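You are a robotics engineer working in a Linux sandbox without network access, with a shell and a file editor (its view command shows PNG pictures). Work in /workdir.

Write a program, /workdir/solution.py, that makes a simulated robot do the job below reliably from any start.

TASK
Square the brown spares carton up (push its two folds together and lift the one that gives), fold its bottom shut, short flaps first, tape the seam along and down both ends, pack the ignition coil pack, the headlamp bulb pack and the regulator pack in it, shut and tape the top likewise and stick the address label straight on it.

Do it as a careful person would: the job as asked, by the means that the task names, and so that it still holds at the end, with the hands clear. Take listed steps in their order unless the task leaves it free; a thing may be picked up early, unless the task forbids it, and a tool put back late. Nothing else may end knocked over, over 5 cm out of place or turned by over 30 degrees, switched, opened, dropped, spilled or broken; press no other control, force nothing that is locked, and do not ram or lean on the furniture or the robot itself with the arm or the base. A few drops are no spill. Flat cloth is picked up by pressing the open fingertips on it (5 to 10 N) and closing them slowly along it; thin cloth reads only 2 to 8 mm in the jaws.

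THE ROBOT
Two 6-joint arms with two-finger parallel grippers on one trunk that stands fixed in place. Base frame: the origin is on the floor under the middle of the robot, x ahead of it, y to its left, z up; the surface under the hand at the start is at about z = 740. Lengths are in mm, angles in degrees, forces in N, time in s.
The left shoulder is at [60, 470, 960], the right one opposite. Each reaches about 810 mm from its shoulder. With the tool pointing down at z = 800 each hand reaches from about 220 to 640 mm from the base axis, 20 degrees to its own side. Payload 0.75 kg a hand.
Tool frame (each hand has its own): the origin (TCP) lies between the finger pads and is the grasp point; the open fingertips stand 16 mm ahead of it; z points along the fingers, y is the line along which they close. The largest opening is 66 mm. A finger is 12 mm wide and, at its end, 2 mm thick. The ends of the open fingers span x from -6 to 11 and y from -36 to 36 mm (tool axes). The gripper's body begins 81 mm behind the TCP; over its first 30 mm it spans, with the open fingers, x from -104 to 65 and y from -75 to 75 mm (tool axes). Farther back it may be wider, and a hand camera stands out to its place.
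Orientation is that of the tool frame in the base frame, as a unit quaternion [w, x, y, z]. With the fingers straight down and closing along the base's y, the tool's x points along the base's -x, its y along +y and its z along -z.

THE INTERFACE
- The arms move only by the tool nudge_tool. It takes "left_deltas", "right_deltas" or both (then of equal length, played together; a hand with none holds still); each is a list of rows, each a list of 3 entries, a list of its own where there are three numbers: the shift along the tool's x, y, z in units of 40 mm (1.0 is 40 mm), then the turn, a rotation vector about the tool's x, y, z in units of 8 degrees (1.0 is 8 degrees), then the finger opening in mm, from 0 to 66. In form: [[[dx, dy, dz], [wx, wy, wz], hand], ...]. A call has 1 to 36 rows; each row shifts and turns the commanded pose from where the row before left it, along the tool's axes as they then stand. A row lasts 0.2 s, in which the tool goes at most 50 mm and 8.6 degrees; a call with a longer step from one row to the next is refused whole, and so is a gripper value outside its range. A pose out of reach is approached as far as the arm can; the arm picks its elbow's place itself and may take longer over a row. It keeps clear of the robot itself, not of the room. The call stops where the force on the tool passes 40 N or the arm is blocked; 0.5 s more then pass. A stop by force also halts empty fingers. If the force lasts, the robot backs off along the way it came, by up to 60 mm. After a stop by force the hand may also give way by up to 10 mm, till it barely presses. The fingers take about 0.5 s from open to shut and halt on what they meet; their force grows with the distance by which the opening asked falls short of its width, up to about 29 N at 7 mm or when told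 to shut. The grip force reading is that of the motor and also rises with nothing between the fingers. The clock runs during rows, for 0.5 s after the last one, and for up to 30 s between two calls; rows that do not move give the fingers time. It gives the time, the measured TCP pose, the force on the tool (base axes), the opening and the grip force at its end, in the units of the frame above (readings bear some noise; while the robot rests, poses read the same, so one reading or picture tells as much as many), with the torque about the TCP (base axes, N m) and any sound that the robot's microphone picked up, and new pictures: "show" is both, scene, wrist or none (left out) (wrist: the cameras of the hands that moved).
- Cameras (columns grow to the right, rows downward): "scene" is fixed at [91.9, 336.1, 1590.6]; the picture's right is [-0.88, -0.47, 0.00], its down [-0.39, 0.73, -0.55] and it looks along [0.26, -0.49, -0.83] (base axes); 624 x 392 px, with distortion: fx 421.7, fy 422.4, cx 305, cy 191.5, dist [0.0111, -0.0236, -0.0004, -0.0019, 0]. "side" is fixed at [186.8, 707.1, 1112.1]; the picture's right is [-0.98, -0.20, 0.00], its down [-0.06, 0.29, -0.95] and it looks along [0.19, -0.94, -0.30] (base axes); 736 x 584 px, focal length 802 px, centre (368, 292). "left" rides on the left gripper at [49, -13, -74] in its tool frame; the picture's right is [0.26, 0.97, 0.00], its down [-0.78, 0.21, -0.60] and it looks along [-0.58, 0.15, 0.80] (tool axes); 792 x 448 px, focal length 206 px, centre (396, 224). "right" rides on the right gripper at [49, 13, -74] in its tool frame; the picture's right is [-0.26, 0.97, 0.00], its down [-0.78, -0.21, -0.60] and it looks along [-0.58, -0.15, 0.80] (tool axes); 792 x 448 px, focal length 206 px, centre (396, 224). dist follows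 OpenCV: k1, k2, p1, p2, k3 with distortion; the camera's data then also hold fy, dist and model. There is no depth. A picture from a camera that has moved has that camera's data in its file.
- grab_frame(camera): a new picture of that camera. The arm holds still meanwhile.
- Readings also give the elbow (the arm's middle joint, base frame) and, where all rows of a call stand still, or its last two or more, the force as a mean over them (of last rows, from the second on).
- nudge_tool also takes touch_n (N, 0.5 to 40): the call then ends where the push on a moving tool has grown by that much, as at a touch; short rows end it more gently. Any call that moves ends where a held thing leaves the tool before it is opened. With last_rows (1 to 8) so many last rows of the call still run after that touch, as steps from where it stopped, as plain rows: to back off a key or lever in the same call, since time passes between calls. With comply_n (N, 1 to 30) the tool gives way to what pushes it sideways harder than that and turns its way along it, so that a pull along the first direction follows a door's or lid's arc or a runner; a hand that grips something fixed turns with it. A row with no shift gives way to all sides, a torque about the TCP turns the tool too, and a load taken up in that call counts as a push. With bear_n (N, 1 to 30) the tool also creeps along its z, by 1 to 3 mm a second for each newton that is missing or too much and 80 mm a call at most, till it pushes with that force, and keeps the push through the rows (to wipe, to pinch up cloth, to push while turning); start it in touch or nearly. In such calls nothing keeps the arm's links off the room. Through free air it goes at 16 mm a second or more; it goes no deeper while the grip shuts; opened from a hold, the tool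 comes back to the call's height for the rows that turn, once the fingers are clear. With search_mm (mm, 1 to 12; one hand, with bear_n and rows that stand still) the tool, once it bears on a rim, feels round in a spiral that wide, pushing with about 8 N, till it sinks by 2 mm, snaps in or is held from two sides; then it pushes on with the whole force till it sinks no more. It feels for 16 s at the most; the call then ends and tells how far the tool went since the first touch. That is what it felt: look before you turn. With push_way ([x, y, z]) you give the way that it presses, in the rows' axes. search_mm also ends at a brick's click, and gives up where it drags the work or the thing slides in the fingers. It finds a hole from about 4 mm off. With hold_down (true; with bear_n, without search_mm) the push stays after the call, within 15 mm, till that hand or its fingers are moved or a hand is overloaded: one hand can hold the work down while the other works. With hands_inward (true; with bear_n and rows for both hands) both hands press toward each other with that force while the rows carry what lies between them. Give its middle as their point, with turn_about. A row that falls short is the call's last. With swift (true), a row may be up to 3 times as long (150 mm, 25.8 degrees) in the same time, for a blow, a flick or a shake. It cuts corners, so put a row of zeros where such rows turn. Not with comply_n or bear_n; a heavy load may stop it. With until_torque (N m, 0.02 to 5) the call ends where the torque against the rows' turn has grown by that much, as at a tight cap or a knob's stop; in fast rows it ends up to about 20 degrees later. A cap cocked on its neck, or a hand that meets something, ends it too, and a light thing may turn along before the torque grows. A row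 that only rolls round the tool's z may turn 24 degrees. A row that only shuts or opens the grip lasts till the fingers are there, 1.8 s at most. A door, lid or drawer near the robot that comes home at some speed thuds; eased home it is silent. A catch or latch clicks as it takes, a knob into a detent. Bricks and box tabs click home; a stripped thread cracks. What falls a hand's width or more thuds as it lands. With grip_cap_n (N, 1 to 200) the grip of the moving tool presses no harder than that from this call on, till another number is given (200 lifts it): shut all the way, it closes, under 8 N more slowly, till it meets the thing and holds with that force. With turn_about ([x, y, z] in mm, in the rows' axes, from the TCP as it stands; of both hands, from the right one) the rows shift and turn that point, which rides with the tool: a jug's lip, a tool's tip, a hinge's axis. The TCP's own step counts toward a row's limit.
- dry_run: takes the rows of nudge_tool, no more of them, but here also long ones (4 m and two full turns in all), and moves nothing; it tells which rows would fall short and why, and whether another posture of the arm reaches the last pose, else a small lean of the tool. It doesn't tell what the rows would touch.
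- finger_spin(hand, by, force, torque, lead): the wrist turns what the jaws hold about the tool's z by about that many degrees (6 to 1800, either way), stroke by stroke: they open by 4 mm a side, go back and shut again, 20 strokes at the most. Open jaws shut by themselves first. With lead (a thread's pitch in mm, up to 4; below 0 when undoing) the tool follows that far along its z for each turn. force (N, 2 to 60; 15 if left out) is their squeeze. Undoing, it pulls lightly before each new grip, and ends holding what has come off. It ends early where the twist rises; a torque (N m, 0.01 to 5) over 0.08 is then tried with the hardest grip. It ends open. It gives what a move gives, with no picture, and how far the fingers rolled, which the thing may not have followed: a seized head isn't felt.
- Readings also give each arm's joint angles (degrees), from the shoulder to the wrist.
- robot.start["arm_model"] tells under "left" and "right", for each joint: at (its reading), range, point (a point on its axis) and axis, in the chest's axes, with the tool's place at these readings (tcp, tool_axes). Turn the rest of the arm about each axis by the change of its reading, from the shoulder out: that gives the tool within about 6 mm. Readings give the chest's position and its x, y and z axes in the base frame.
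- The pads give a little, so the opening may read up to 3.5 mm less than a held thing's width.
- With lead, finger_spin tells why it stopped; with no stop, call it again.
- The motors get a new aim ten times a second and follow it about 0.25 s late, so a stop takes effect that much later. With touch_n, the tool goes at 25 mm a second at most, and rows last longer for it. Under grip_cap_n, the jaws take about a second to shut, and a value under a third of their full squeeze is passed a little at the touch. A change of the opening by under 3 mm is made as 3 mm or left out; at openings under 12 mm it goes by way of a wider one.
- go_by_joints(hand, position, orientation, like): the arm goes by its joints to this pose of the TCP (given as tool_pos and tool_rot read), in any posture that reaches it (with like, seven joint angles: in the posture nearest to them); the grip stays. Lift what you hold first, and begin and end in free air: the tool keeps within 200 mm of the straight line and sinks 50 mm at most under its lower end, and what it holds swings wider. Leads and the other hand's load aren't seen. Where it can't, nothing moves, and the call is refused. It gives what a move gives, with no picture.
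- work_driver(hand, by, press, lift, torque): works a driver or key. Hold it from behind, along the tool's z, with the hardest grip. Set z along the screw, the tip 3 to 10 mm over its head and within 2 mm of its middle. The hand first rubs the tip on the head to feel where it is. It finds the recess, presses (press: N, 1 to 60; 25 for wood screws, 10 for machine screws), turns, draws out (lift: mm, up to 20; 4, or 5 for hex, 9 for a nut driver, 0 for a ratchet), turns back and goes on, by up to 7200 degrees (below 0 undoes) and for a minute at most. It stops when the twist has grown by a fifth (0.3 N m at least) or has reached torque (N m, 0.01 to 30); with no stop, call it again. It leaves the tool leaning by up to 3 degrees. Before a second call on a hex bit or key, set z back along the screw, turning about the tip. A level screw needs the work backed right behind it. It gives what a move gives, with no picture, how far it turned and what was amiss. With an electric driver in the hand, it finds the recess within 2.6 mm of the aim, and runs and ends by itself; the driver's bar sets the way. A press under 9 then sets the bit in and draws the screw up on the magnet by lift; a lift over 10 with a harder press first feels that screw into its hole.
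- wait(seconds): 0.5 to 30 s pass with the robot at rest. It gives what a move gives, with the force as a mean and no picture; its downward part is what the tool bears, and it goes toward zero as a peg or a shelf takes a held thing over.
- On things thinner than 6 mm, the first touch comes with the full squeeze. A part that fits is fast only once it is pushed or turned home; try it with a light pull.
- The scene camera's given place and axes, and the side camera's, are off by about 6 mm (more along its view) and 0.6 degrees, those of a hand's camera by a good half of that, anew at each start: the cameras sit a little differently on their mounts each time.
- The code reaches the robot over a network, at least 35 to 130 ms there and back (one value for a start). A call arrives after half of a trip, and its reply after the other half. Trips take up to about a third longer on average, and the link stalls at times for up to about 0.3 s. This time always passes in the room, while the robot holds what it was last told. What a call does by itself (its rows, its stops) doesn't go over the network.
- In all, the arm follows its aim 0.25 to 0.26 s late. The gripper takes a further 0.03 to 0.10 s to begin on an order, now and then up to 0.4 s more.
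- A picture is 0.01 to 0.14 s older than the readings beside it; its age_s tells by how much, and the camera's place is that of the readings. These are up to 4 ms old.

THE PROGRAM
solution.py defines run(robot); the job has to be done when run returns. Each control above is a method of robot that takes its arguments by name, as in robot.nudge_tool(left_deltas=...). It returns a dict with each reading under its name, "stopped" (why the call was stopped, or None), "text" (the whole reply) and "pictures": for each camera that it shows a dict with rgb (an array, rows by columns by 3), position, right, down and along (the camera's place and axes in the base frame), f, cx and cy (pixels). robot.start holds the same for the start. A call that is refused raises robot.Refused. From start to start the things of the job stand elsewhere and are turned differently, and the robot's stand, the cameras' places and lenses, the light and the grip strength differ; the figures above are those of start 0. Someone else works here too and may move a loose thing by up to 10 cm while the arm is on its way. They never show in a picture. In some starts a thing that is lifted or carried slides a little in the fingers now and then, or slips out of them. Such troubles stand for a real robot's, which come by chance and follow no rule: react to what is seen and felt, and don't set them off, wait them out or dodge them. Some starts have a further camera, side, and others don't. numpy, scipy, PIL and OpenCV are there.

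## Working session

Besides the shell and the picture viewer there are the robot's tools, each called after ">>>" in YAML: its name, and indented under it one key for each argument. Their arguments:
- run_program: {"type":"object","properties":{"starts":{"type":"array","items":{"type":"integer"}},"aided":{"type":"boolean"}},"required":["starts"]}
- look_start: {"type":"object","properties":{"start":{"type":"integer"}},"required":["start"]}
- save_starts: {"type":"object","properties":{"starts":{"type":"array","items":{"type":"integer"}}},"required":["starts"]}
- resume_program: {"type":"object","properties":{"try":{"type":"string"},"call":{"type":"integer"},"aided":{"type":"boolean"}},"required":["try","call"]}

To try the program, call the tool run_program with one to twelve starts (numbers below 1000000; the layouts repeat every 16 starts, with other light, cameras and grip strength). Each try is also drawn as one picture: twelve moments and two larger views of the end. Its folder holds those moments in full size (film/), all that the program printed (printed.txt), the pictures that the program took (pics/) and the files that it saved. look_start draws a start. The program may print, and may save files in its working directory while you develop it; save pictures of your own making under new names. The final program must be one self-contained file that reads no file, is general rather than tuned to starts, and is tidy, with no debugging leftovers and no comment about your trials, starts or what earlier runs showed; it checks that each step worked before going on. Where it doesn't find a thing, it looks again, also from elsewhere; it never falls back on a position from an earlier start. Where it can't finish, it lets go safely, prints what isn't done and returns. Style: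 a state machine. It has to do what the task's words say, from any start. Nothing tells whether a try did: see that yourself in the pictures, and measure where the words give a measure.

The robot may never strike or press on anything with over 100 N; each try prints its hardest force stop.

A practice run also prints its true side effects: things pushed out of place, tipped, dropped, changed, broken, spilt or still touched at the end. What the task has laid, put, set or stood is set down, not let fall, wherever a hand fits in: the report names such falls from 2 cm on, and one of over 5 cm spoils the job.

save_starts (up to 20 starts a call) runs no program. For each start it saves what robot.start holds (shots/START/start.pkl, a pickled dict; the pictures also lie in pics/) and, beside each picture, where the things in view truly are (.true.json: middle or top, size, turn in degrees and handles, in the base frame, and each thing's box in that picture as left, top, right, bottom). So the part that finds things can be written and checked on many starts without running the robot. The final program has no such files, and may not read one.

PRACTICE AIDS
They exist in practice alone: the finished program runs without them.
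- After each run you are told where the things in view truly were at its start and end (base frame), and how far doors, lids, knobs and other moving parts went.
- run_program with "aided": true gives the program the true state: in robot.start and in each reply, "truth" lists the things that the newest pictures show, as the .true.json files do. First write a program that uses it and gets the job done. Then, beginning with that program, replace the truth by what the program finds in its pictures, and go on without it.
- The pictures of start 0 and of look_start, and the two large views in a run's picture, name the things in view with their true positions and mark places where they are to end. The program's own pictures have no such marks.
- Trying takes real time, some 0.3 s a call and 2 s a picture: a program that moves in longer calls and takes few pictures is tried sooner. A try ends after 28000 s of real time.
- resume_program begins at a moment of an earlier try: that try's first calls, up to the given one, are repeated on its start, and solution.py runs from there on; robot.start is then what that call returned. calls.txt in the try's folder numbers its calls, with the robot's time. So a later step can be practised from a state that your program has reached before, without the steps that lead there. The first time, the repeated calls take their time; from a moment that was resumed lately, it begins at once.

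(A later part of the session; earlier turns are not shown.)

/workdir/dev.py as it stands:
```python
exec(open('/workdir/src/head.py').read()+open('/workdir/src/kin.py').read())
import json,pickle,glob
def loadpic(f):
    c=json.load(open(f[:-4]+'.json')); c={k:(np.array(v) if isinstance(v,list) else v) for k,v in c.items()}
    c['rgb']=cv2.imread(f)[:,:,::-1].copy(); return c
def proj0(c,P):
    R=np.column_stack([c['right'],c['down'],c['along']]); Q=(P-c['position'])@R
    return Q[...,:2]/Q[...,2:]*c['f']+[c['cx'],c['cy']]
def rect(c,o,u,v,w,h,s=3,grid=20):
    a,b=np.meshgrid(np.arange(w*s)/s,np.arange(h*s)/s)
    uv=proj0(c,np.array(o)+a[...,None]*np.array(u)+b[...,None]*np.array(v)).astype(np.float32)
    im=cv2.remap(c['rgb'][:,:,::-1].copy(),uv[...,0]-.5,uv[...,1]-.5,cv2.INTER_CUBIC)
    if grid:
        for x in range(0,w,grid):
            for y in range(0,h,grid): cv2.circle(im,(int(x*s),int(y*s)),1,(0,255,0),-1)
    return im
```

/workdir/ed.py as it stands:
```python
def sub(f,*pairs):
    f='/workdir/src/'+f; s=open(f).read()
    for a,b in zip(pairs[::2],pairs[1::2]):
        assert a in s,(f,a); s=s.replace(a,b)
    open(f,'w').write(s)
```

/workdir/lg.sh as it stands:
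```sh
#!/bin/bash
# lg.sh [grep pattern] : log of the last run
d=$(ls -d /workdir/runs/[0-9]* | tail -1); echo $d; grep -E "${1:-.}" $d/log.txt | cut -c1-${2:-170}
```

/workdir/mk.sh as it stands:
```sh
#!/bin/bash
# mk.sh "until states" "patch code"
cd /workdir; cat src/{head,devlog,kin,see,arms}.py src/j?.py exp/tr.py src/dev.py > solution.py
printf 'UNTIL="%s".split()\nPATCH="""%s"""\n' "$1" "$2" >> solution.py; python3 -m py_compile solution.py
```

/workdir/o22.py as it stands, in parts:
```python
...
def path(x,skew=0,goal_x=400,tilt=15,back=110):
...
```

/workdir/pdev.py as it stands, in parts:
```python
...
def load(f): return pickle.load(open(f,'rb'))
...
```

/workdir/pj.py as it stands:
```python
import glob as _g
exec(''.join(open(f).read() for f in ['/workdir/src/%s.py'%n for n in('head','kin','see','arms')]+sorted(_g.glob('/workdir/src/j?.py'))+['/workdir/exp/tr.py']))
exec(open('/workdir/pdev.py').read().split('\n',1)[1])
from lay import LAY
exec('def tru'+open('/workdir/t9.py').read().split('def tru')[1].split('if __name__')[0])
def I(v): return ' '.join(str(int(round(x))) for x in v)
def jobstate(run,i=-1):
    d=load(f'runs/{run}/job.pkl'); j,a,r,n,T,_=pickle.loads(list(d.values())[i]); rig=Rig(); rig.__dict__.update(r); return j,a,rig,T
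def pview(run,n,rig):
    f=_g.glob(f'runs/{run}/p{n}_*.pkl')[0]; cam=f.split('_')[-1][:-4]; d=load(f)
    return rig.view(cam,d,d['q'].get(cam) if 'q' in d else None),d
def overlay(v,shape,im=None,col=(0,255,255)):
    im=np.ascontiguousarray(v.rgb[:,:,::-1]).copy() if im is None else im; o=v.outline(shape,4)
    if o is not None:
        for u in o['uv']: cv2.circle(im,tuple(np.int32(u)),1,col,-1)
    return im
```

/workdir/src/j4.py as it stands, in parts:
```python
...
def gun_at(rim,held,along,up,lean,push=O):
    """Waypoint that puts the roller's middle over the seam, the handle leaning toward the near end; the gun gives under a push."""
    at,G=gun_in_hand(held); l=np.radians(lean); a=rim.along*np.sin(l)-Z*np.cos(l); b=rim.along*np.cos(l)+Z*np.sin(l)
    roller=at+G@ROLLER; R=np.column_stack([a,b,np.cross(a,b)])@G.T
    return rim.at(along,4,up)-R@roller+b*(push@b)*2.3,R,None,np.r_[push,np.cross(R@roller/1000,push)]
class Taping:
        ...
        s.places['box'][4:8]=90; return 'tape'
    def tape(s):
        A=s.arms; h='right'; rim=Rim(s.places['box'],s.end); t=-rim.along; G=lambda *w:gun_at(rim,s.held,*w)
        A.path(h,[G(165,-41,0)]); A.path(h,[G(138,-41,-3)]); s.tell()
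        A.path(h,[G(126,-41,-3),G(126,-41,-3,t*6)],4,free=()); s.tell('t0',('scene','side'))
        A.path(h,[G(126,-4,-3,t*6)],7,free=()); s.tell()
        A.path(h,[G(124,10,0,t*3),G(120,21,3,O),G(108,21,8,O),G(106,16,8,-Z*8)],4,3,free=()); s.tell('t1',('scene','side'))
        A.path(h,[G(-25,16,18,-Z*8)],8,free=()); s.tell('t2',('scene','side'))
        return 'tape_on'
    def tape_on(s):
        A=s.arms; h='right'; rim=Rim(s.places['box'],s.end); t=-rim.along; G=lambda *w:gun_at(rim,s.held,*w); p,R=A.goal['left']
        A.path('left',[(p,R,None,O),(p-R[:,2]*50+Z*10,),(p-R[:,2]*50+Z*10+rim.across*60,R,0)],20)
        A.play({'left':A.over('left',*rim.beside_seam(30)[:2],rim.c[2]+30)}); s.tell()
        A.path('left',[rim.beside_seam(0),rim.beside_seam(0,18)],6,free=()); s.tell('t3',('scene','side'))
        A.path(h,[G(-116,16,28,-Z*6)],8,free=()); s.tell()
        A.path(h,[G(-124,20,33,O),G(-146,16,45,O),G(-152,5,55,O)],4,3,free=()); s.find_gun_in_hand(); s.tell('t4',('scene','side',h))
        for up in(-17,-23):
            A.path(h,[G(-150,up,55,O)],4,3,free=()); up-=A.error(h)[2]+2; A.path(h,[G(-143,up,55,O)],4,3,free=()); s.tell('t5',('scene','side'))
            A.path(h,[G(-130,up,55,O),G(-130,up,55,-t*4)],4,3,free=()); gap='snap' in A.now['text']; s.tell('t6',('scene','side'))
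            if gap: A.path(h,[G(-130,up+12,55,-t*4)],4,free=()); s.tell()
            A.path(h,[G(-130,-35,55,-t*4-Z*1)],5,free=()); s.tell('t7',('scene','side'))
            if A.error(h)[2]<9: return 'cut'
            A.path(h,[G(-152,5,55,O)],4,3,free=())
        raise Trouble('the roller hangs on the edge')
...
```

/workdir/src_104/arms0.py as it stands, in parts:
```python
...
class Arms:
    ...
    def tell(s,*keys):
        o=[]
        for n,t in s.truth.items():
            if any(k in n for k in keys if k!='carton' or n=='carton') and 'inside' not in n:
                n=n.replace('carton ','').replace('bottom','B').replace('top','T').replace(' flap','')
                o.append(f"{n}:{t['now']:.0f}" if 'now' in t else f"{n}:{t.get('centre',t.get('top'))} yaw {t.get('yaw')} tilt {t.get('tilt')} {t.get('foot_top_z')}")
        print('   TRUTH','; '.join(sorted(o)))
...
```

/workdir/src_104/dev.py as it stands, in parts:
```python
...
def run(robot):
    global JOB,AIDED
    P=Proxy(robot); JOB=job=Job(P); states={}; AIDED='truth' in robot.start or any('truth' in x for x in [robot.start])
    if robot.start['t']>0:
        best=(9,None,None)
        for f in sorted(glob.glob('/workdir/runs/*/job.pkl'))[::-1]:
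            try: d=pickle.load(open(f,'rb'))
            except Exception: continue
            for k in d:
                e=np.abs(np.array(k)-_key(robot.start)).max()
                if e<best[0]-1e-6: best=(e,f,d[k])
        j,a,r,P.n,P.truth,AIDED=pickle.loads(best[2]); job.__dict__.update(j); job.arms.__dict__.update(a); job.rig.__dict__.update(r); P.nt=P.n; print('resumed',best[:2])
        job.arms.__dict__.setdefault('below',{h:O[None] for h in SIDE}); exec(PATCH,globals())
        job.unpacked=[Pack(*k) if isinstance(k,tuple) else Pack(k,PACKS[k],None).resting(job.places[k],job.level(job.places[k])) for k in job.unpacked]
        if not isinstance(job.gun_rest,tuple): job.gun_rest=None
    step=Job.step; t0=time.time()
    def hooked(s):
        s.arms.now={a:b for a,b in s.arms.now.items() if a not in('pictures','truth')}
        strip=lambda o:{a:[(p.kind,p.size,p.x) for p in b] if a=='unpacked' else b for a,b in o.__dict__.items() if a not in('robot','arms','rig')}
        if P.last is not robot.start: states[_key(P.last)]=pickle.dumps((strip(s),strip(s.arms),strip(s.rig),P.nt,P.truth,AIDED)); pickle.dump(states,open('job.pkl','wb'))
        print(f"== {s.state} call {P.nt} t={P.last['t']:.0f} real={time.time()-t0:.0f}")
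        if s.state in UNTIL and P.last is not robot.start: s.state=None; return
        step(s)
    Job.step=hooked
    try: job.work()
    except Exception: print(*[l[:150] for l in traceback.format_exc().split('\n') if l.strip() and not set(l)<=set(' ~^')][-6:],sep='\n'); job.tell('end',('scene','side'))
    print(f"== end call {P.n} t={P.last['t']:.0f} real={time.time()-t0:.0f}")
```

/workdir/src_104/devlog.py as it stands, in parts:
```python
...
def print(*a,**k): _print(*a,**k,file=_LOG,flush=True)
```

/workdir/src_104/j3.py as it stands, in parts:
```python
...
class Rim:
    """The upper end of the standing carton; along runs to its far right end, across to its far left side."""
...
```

```bash
cd /workdir && python3 - <<'E'
from ed import sub
sub('j4.py',"""    def tape(s):
""","""    def press_roller(s,rim,along,up,lean,pushes):
        \"\"\"Press the roller on an end wall, harder until the tape is heard to come off the roll; gives that push.\"\"\"
        way=[gun_at(rim,s.held,along,up,lean)]
        for push in pushes:
            push=-rim.along*np.sign(along)*push; s.arms.path('right',way+[gun_at(rim,s.held,along,up,lean,push)],4,3,free=()); way=[]
            if 'rip' in s.arms.now['text']: break
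        return push
    def tape(s):
""","""        A.path(h,[G(126,-41,-3),G(126,-41,-3,t*6)],4,free=()); s.tell('t0',('scene','side'))
        A.path(h,[G(126,-4,-3,t*6)],7,free=()); s.tell()""","""        push=s.press_roller(rim,126,-41,-3,(6,7.5,9)); s.tell('t0',('scene','side'))
        A.path(h,[G(126,-4,-3,push)],7,free=()); s.tell()""",
"""A.path(h,[G(-130,up,55,O),G(-130,up,55,-t*4)],4,3,free=()); gap='snap' in A.now['text']; s.tell('t6',('scene','side'))
            if gap: A.path(h,[G(-130,up+12,55,-t*4)],4,free=()); s.tell()
            A.path(h,[G(-130,-35,55,-t*4-Z*1)],5,free=())""","""push=s.press_roller(rim,-130,up,55,(4,5.5,7)); gap='snap' in A.now['text']; s.tell('t6',('scene','side'))
            if gap: A.path(h,[G(-130,up+12,55,push)],4,free=()); s.tell()
            A.path(h,[G(-130,-35,55,push-Z)],5,free=())""",
"""rim=Rim(s.places['box'],s.end); t=-rim.along; G=lambda *w:gun_at(rim,s.held,*w); p,R=A.goal['left']""","""rim=Rim(s.places['box'],s.end); G=lambda *w:gun_at(rim,s.held,*w); p,R=A.goal['left']""")
E
./mk.sh "swing" ""
```

```text
(no output)
```

>>> resume_program:
  try: "109_start6"
  call: 278
  aided: true

```text
start 6: the program crashed; ended at 395 s after 0 calls; force stops 0; side effects: pk carton back bottom is still touched; pk carton front bottom is still touched; picture: runs/110_start6/film.png
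truly, at the start (base frame, mm): brown spares carton middle [407.0, -105.0, 742.0], turned -111.0 degrees; ignition coil pack middle [332.0, 248.0, 770.0], turned -90.0 degrees; brown spares carton inside top [365.0, -89.0, 818.0], turned -111.0 degrees; headlamp bulb pack middle [287.0, 140.0, 771.0], turned -90.0 degrees; regulator pack middle [377.0, 140.0, 767.0], turned -90.0 degrees; address label middle [493.0, 209.0, 815.0], turned -74.0 degrees; brown spares carton front bottom flap middle [324.0, -73.0, 742.0], turned to 0.0 degrees (shut 90.0, open 0.0); brown spares carton left bottom flap middle [340.0, -42.0, 748.0], turned to 0.0 degrees (shut 90.0, open 0.0); brown spares carton left wall middle [420.0, -72.0, 748.0], turned to 2.0 degrees (shut 90.0, open 0.0); brown spares carton back bottom flap middle [271.0, -214.0, 751.0], turned to 0.0 degrees (shut 90.0, open 0.0); brown spares carton back wall middle [354.0, -245.0, 751.0], turned to 178.0 degrees (shut 90.0, open 0.0); brown spares carton left top flap middle [499.0, -102.0, 748.0], turned to 0.0 degrees (shut 90.0, open 0.0); brown spares carton front top flap middle [490.0, -136.0, 742.0], turned to 0.0 degrees (shut 90.0, open 0.0); small goods board middle [332.0, 180.0, 744.0], turned -90.0 degrees; brown spares carton back top flap middle [437.0, -276.0, 751.0], turned to 0.0 degrees (shut 90.0, open 0.0); label feeder middle [518.0, 216.0, 777.0], turned -74.0 degrees
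truly, at the end (base frame, mm): brown spares carton middle [294.0, -222.0, 866.0], turned -45.0 degrees; ignition coil pack middle [332.0, 248.0, 770.0], turned -90.0 degrees; brown spares carton inside top [348.0, -167.0, 911.0], turned -45.0 degrees; headlamp bulb pack middle [287.0, 140.0, 771.0], turned -90.0 degrees; regulator pack middle [377.0, 140.0, 767.0], turned -90.0 degrees; address label middle [493.0, 209.0, 815.0], turned -74.0 degrees; brown spares carton left bottom flap middle [296.0, -118.0, 904.0], turned to 103.2 degrees (shut 90.0, open 0.0); brown spares carton left wall middle [270.0, -91.0, 866.0], turned to 87.4 degrees (shut 90.0, open 0.0); brown spares carton front bottom flap middle [321.0, -194.0, 917.0], turned to 90.7 degrees (shut 90.0, open 0.0); brown spares carton back bottom flap middle [380.0, -144.0, 917.0], turned to 90.7 degrees (shut 90.0, open 0.0); brown spares carton back wall middle [406.0, -117.0, 866.0], turned to 92.6 degrees (shut 90.0, open 0.0); brown spares carton left top flap middle [271.0, -91.0, 781.0], turned to 0.0 degrees (shut 90.0, open 0.0); brown spares carton right bottom flap middle [404.0, -220.0, 905.0], turned to 102.8 degrees (shut 90.0, open 0.0); brown spares carton front top flap middle [295.0, -220.0, 778.0], turned to 2.2 degrees (shut 90.0, open 0.0); brown spares carton back top flap middle [407.0, -116.0, 778.0], turned to -1.1 degrees (shut 90.0, open 0.0); brown spares carton right wall middle [430.0, -248.0, 866.0], turned to 87.4 degrees (shut 90.0, open 0.0)
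truly, parts that move: brown spares carton front bottom flap turns from 90 (shut) to 0 (open) degrees: 0 at the start, 0 to 90.7 on the way, 90.7 at the end; brown spares carton left bottom flap turns from 90 (shut) to 0 (open) degrees: 0 at the start, 0 to 103.2 on the way, 103.2 at the end; brown spares carton left wall turns from 90 (shut) to 0 (open) degrees: 2 at the start, 2 to 87.4 on the way, 87.4 at the end; brown spares carton back bottom flap turns from 90 (shut) to 0 (open) degrees: 0 at the start, 0 to 90.7 on the way, 90.7 at the end; brown spares carton back wall turns from 90 (shut) to 0 (open) degrees: 178 at the start, 92.6 to 178 on the way, 92.6 at the end; brown spares carton left top flap turns from 90 (shut) to 0 (open) degrees: 0 at the start, 0 to 0 on the way, 0 at the end; brown spares carton front top flap turns from 90 (shut) to 0 (open) degrees: 0 at the start, 0 to 2.2 on the way, 2.2 at the end; brown spares carton back top flap turns from 90 (shut) to 0 (open) degrees: 0 at the start, -1.1 to 0 on the way, -1.1 at the end
Traceback (most recent call last):
  File "solution.py", line 1247, in run
    j,a,r,P.n,P.truth,AIDED=pickle.loads(best[2]); job.__dict__.update(j); job.arms.__dict__.update(a); job.rig.__dict__.update(r); P.nt=P.n; print('resumed',best[:2])
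                            ~~~~~~~~~~~~^^^^^^^^^
TypeError: a bytes-like object is required, not 'NoneType'
```

```bash
cd /workdir && ./lg.sh "^==|^[a-z_]+: |T t[4-9]|heard|cover|Error" 150
```

```text
/workdir/runs/110_start6
```

```bash
cd /workdir && sed -n '222,228p;274,284p' runs/109_start6/calls.txt
```

```text
222 325.1 s grab_frame
223 326.1 s nudge_tool
224 328.5 s nudge_tool
225 336.3 s nudge_tool
226 338.7 s nudge_tool
227 338.7 s grab_frame
228 338.8 s grab_frame
274 385.6 s grab_frame
275 390.9 s nudge_tool
276 390.9 s grab_frame
277 391.0 s grab_frame
278 396.0 s nudge_tool
279 396.1 s grab_frame
280 396.1 s grab_frame
281 400.6 s nudge_tool
282 403.9 s nudge_tool
283 404.0 s grab_frame
284 408.1 s nudge_tool
```

```bash
cd /workdir && sed -i 's/best=(9,None,None)/best=(40,None,None); print("key",_key(robot.start))/' src/dev.py && ./mk.sh "swing" "" && python3 -c "
import pickle,numpy as np
from pj import *
d=load('runs/109_start6/job.pkl')
for k in d: print(np.round(k,1))"
```

```text
[ 338.7  260.8  -26.8 1052.5  430.4 -230.6 1031.3]
[ 362.9  261.   -28.5 1053.1  503.7 -532.   968.4]
[ 371.2  280.2 -105.  1036.7  497.7 -318.  1095.6]
[ 379.6  277.5 -100.3  936.1  497.7 -317.3 1097.7]
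[ 396.   277.6 -100.3  936.   291.3 -134.3 1125.9]
[ 428.3  347.7  -86.3  934.   148.2   10.  1007.9]
[ 437.5  352.9  -84.1  970.7  145.6   16.4 1147.1]
[ 463.5  266.6  473.3 1052.6  426.  -579.5  914.3]
[ 474.1  256.3  -23.3 1052.2  426.5 -228.6 1029.3]
[ 491.6  308.9 -135.6  977.8  454.2 -215.1  989. ]
```

>>> resume_program:
  try: "109_start6"
  call: 278
  aided: true

```text
start 6: the program crashed; ended at 395 s after 0 calls; force stops 0; side effects: pk carton back bottom is still touched; pk carton front bottom is still touched; picture: runs/111_start6/film.png
truly, at the start (base frame, mm): brown spares carton middle [407.0, -105.0, 742.0], turned -111.0 degrees; ignition coil pack middle [332.0, 248.0, 770.0], turned -90.0 degrees; brown spares carton inside top [365.0, -89.0, 818.0], turned -111.0 degrees; headlamp bulb pack middle [287.0, 140.0, 771.0], turned -90.0 degrees; regulator pack middle [377.0, 140.0, 767.0], turned -90.0 degrees; address label middle [493.0, 209.0, 815.0], turned -74.0 degrees; brown spares carton front bottom flap middle [324.0, -73.0, 742.0], turned to 0.0 degrees (shut 90.0, open 0.0); brown spares carton left bottom flap middle [340.0, -42.0, 748.0], turned to 0.0 degrees (shut 90.0, open 0.0); brown spares carton left wall middle [420.0, -72.0, 748.0], turned to 2.0 degrees (shut 90.0, open 0.0); brown spares carton back bottom flap middle [271.0, -214.0, 751.0], turned to 0.0 degrees (shut 90.0, open 0.0); brown spares carton back wall middle [354.0, -245.0, 751.0], turned to 178.0 degrees (shut 90.0, open 0.0); brown spares carton left top flap middle [499.0, -102.0, 748.0], turned to 0.0 degrees (shut 90.0, open 0.0); brown spares carton front top flap middle [490.0, -136.0, 742.0], turned to 0.0 degrees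 (shut 90.0, open 0.0); small goods board middle [332.0, 180.0, 744.0], turned -90.0 degrees; brown spares carton back top flap middle [437.0, -276.0, 751.0], turned to 0.0 degrees (shut 90.0, open 0.0); label feeder middle [518.0, 216.0, 777.0], turned -74.0 degrees
truly, at the end (base frame, mm): brown spares carton middle [294.0, -222.0, 866.0], turned -45.0 degrees; ignition coil pack middle [332.0, 248.0, 770.0], turned -90.0 degrees; brown spares carton inside top [348.0, -167.0, 911.0], turned -45.0 degrees; headlamp bulb pack middle [287.0, 140.0, 771.0], turned -90.0 degrees; regulator pack middle [377.0, 140.0, 767.0], turned -90.0 degrees; address label middle [493.0, 209.0, 815.0], turned -74.0 degrees; brown spares carton left bottom flap middle [296.0, -118.0, 904.0], turned to 103.2 degrees (shut 90.0, open 0.0); brown spares carton left wall middle [270.0, -91.0, 866.0], turned to 87.4 degrees (shut 90.0, open 0.0); brown spares carton front bottom flap middle [321.0, -194.0, 917.0], turned to 90.7 degrees (shut 90.0, open 0.0); brown spares carton back bottom flap middle [380.0, -144.0, 917.0], turned to 90.7 degrees (shut 90.0, open 0.0); brown spares carton back wall middle [406.0, -117.0, 866.0], turned to 92.6 degrees (shut 90.0, open 0.0); brown spares carton left top flap middle [271.0, -91.0, 781.0], turned to 0.0 degrees (shut 90.0, open 0.0); brown spares carton right bottom flap middle [404.0, -220.0, 905.0], turned to 102.8 degrees (shut 90.0, open 0.0); brown spares carton front top flap middle [295.0, -220.0, 778.0], turned to 2.2 degrees (shut 90.0, open 0.0); brown spares carton back top flap middle [407.0, -116.0, 778.0], turned to -1.1 degrees (shut 90.0, open 0.0); brown spares carton right wall middle [430.0, -248.0, 866.0], turned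 to 87.4 degrees (shut 90.0, open 0.0)
truly, parts that move: brown spares carton front bottom flap turns from 90 (shut) to 0 (open) degrees: 0 at the start, 0 to 90.7 on the way, 90.7 at the end; brown spares carton left bottom flap turns from 90 (shut) to 0 (open) degrees: 0 at the start, 0 to 103.2 on the way, 103.2 at the end; brown spares carton left wall turns from 90 (shut) to 0 (open) degrees: 2 at the start, 2 to 87.4 on the way, 87.4 at the end; brown spares carton back bottom flap turns from 90 (shut) to 0 (open) degrees: 0 at the start, 0 to 90.7 on the way, 90.7 at the end; brown spares carton back wall turns from 90 (shut) to 0 (open) degrees: 178 at the start, 92.6 to 178 on the way, 92.6 at the end; brown spares carton left top flap turns from 90 (shut) to 0 (open) degrees: 0 at the start, 0 to 0 on the way, 0 at the end; brown spares carton front top flap turns from 90 (shut) to 0 (open) degrees: 0 at the start, 0 to 2.2 on the way, 2.2 at the end; brown spares carton back top flap turns from 90 (shut) to 0 (open) degrees: 0 at the start, -1.1 to 0 on the way, -1.1 at the end
Traceback (most recent call last):
  File "solution.py", line 1247, in run
    j,a,r,P.n,P.truth,AIDED=pickle.loads(best[2]); job.__dict__.update(j); job.arms.__dict__.update(a); job.rig.__dict__.update(r); P.nt=P.n; print('resumed',best[:2])
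                            ~~~~~~~~~~~~^^^^^^^^^
TypeError: a bytes-like object is required, not 'NoneType'
```

```bash
cd /workdir && ./lg.sh "^key|^resumed|^==|^[a-z_]+: |T t[4-9]|heard|cover|Error" 150
```

```text
/workdir/runs/111_start6
key (394.7, 281.6, -97.9, 935.9, 249.9, -156.7, 1063.2)
```

```bash
cd /workdir && ls && wc -l src/*.py && cat mk.sh && cat src/head.py && cat src/kin.py
```

```text
__pycache__
b.sh
cal.pkl
cal.py
ch.py
chk.py
crop.py
d1.py
d2.py
dev.py
ed.py
exp
f1.py
fitK.py
fitf.py
fitf2.py
fitk.py
fix0.pkl
fix10.pkl
fix5.pkl
hull.py
hull2.py
k1.py
k2.py
k3.py
k4.py
k5.py
k6.py
last.sh
lay.pkl
lay.py
lay2.py
lg.sh
mk.sh
mock.py
mont.py
o1.py
o10.py
o11.py
o12.py
o13.py
o14.py
o15.py
o16.py
o17.py
o18.py
o19.py
o2.py
o20.py
o21.py
o22.py
o3.py
o4.py
o5.py
o6.py
o7.py
o8.py
o9.py
ov.py
pdev.py
pics
pj.py
pv.py
reach.py
runs
shots
sm.sh
solution.py
src
src_102
src_104
start0
t1.py
t10.py
t11.py
t12.py
t2.py
t3.py
t4.py
t5.py
t6.py
t7.py
t8.py
t9.py
tools_show.py
top.py
two.py
up.py
v
   127 src/arms.py
   133 src/arms0.py
    36 src/base0.py
    72 src/dev.py
     3 src/devlog.py
    26 src/head.py
    68 src/j1.py
   133 src/j2.py
   128 src/j3.py
   112 src/j4.py
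    43 src/j5.py
   129 src/j6.py
    46 src/j7.py
    54 src/j9.py
    38 src/kin.py
   259 src/see.py
  1407 total
#!/bin/bash
# mk.sh "until states" "patch code"
cd /workdir; cat src/{head,devlog,kin,see,arms}.py src/j?.py exp/tr.py src/dev.py > solution.py
printf 'UNTIL="%s".split()\nPATCH="""%s"""\n' "$1" "$2" >> solution.py; python3 -m py_compile solution.py
import numpy as np, cv2, copy, time, os, pickle
from collections import Counter
from contextlib import suppress
from scipy.spatial.transform import Rotation as Rot
from itertools import count
from scipy.optimize import differential_evolution
np.set_printoptions(precision=1, suppress=True, linewidth=160)
X,Y,Z=np.eye(3); O=np.zeros(3)
def q2R(q): return Rot.from_quat([q[1],q[2],q[3],q[0]]).as_matrix()
def R2q(R):
    q=Rot.from_matrix(R).as_quat(); return [q[3],q[0],q[1],q[2]]
def unit(v): v=np.asarray(v,float); return v/np.linalg.norm(v)
def V(*a): return np.array(a,float)
norm=np.linalg.norm
def capped(v,most): return v*min(1,most/(norm(v)+1e-9))
def frame(z,x):
    z=unit(z); x=np.asarray(x,float); x=unit(x-z*(x@z)); return np.column_stack([x,np.cross(z,x),z])
def rv(v): return Rot.from_rotvec(np.radians(v)).as_matrix()
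def logR(R): return Rot.from_matrix(R).as_rotvec(degrees=True)
CAMP={'left':np.array([49,-13,-74.]),'right':np.array([49,13,-74.])}
CAMA={'left':np.array([[0.26,0.97,0],[-0.78,0.21,-0.6],[-0.58,0.15,0.8]]).T,'right':np.array([[-0.26,0.97,0],[-0.78,-0.21,-0.6],[-0.58,-0.15,0.8]]).T}
def look(h,campos,target,imgdown,up=25):
    z=unit(np.array(target,float)-campos); d=np.array(imgdown,float); d=unit(d-z*(d@z)); x=np.cross(d,z)
    a=np.radians(up); z2=z*np.cos(a)+d*np.sin(a); d2=np.cross(z2,x)
    U,_,W=np.linalg.svd(CAMA[h]); R=np.column_stack([x,d2,z2])@(U@W).T
    return np.array(campos,float)-R@CAMP[h],R
SIDE={'left':1,'right':-1}
def rx(a): c,s=np.cos(a),np.sin(a); return np.array([[1,0,0],[0,c,-s],[0,s,c]])
def ry(a): c,s=np.cos(a),np.sin(a); return np.array([[c,0,s],[0,1,0],[-s,0,c]])
def rz(a): c,s=np.cos(a),np.sin(a); return np.array([[c,-s,0],[s,c,0],[0,0,1]])
def heading(deg): return rz(np.radians(deg))@X
def shoulder(h): return V(60,470*SIDE[h],960)
L1,L2,L3,A0=305.94,300.0,199.8,np.arctan2(60,300)
LO=np.array([-175,-104,2,-175,-105,-175.]);HI=np.array([175,70,178,175,126,175.])
def fk(h,q,full=False):
    s=-SIDE[h]; q=np.radians(q)
    S=np.array([60,470*SIDE[h],960.])
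    R1=rz(s*q[0]); E=S+R1@ry(q[1]+A0)@[0,0,L1]
    R3=R1@ry(q[1]+q[2]); W=E+R3@[0,0,L2]
    R=R3@rz(s*q[3])@ry(q[4])@rz(s*q[5])
    p=W+R[:,2]*L3
    return (p,R,E,W) if full else (p,R)
def ik(h,p,R,flip=False):
    s=-SIDE[h]; S=np.array([60,470*SIDE[h],960.])
    W=np.asarray(p,float)-R[:,2]*L3-S
    az=np.arctan2(W[1],W[0]); r=np.hypot(W[0],W[1]); d=np.hypot(r,W[2])
    c=(d*d-L1*L1-L2*L2)/(2*L1*L2)
    if abs(c)>1: return None
    b=np.arccos(c); up=np.arctan2(r,W[2])-np.arctan2(L2*np.sin(b),L1+L2*c)
    q2=up-A0; q3=b+A0
    M=(rz(az)@ry(q2+q3)).T@R
    q5=np.arccos(np.clip(M[2,2],-1,1)); q4=np.arctan2(M[1,2],M[0,2]); q6=np.arctan2(M[2,1],-M[2,0])
    if flip: q5,q4,q6=-q5,q4-np.copysign(np.pi,q4),q6-np.copysign(np.pi,q6)
    return np.degrees([s*az,q2,q3,s*q4,q5,s*q6])
def margin(q): return -99 if q is None else float(min((q-LO).min(),(HI-q).min()))
def ikn(h,p,R,near):
    a,b=ik(h,p,R),ik(h,p,R,True)
    if a is None: return None
    return min((a,b),key=lambda q:np.abs(q-near).sum())
def jac(h,q):
    p,R=fk(h,q); cols=[]
    for d in np.eye(6)*.01:
        a,B=fk(h,q+d); cols.append(np.r_[(a-p)/1000/np.radians(.01),logR(B@R.T)/.01])
    return np.array(cols).T
```

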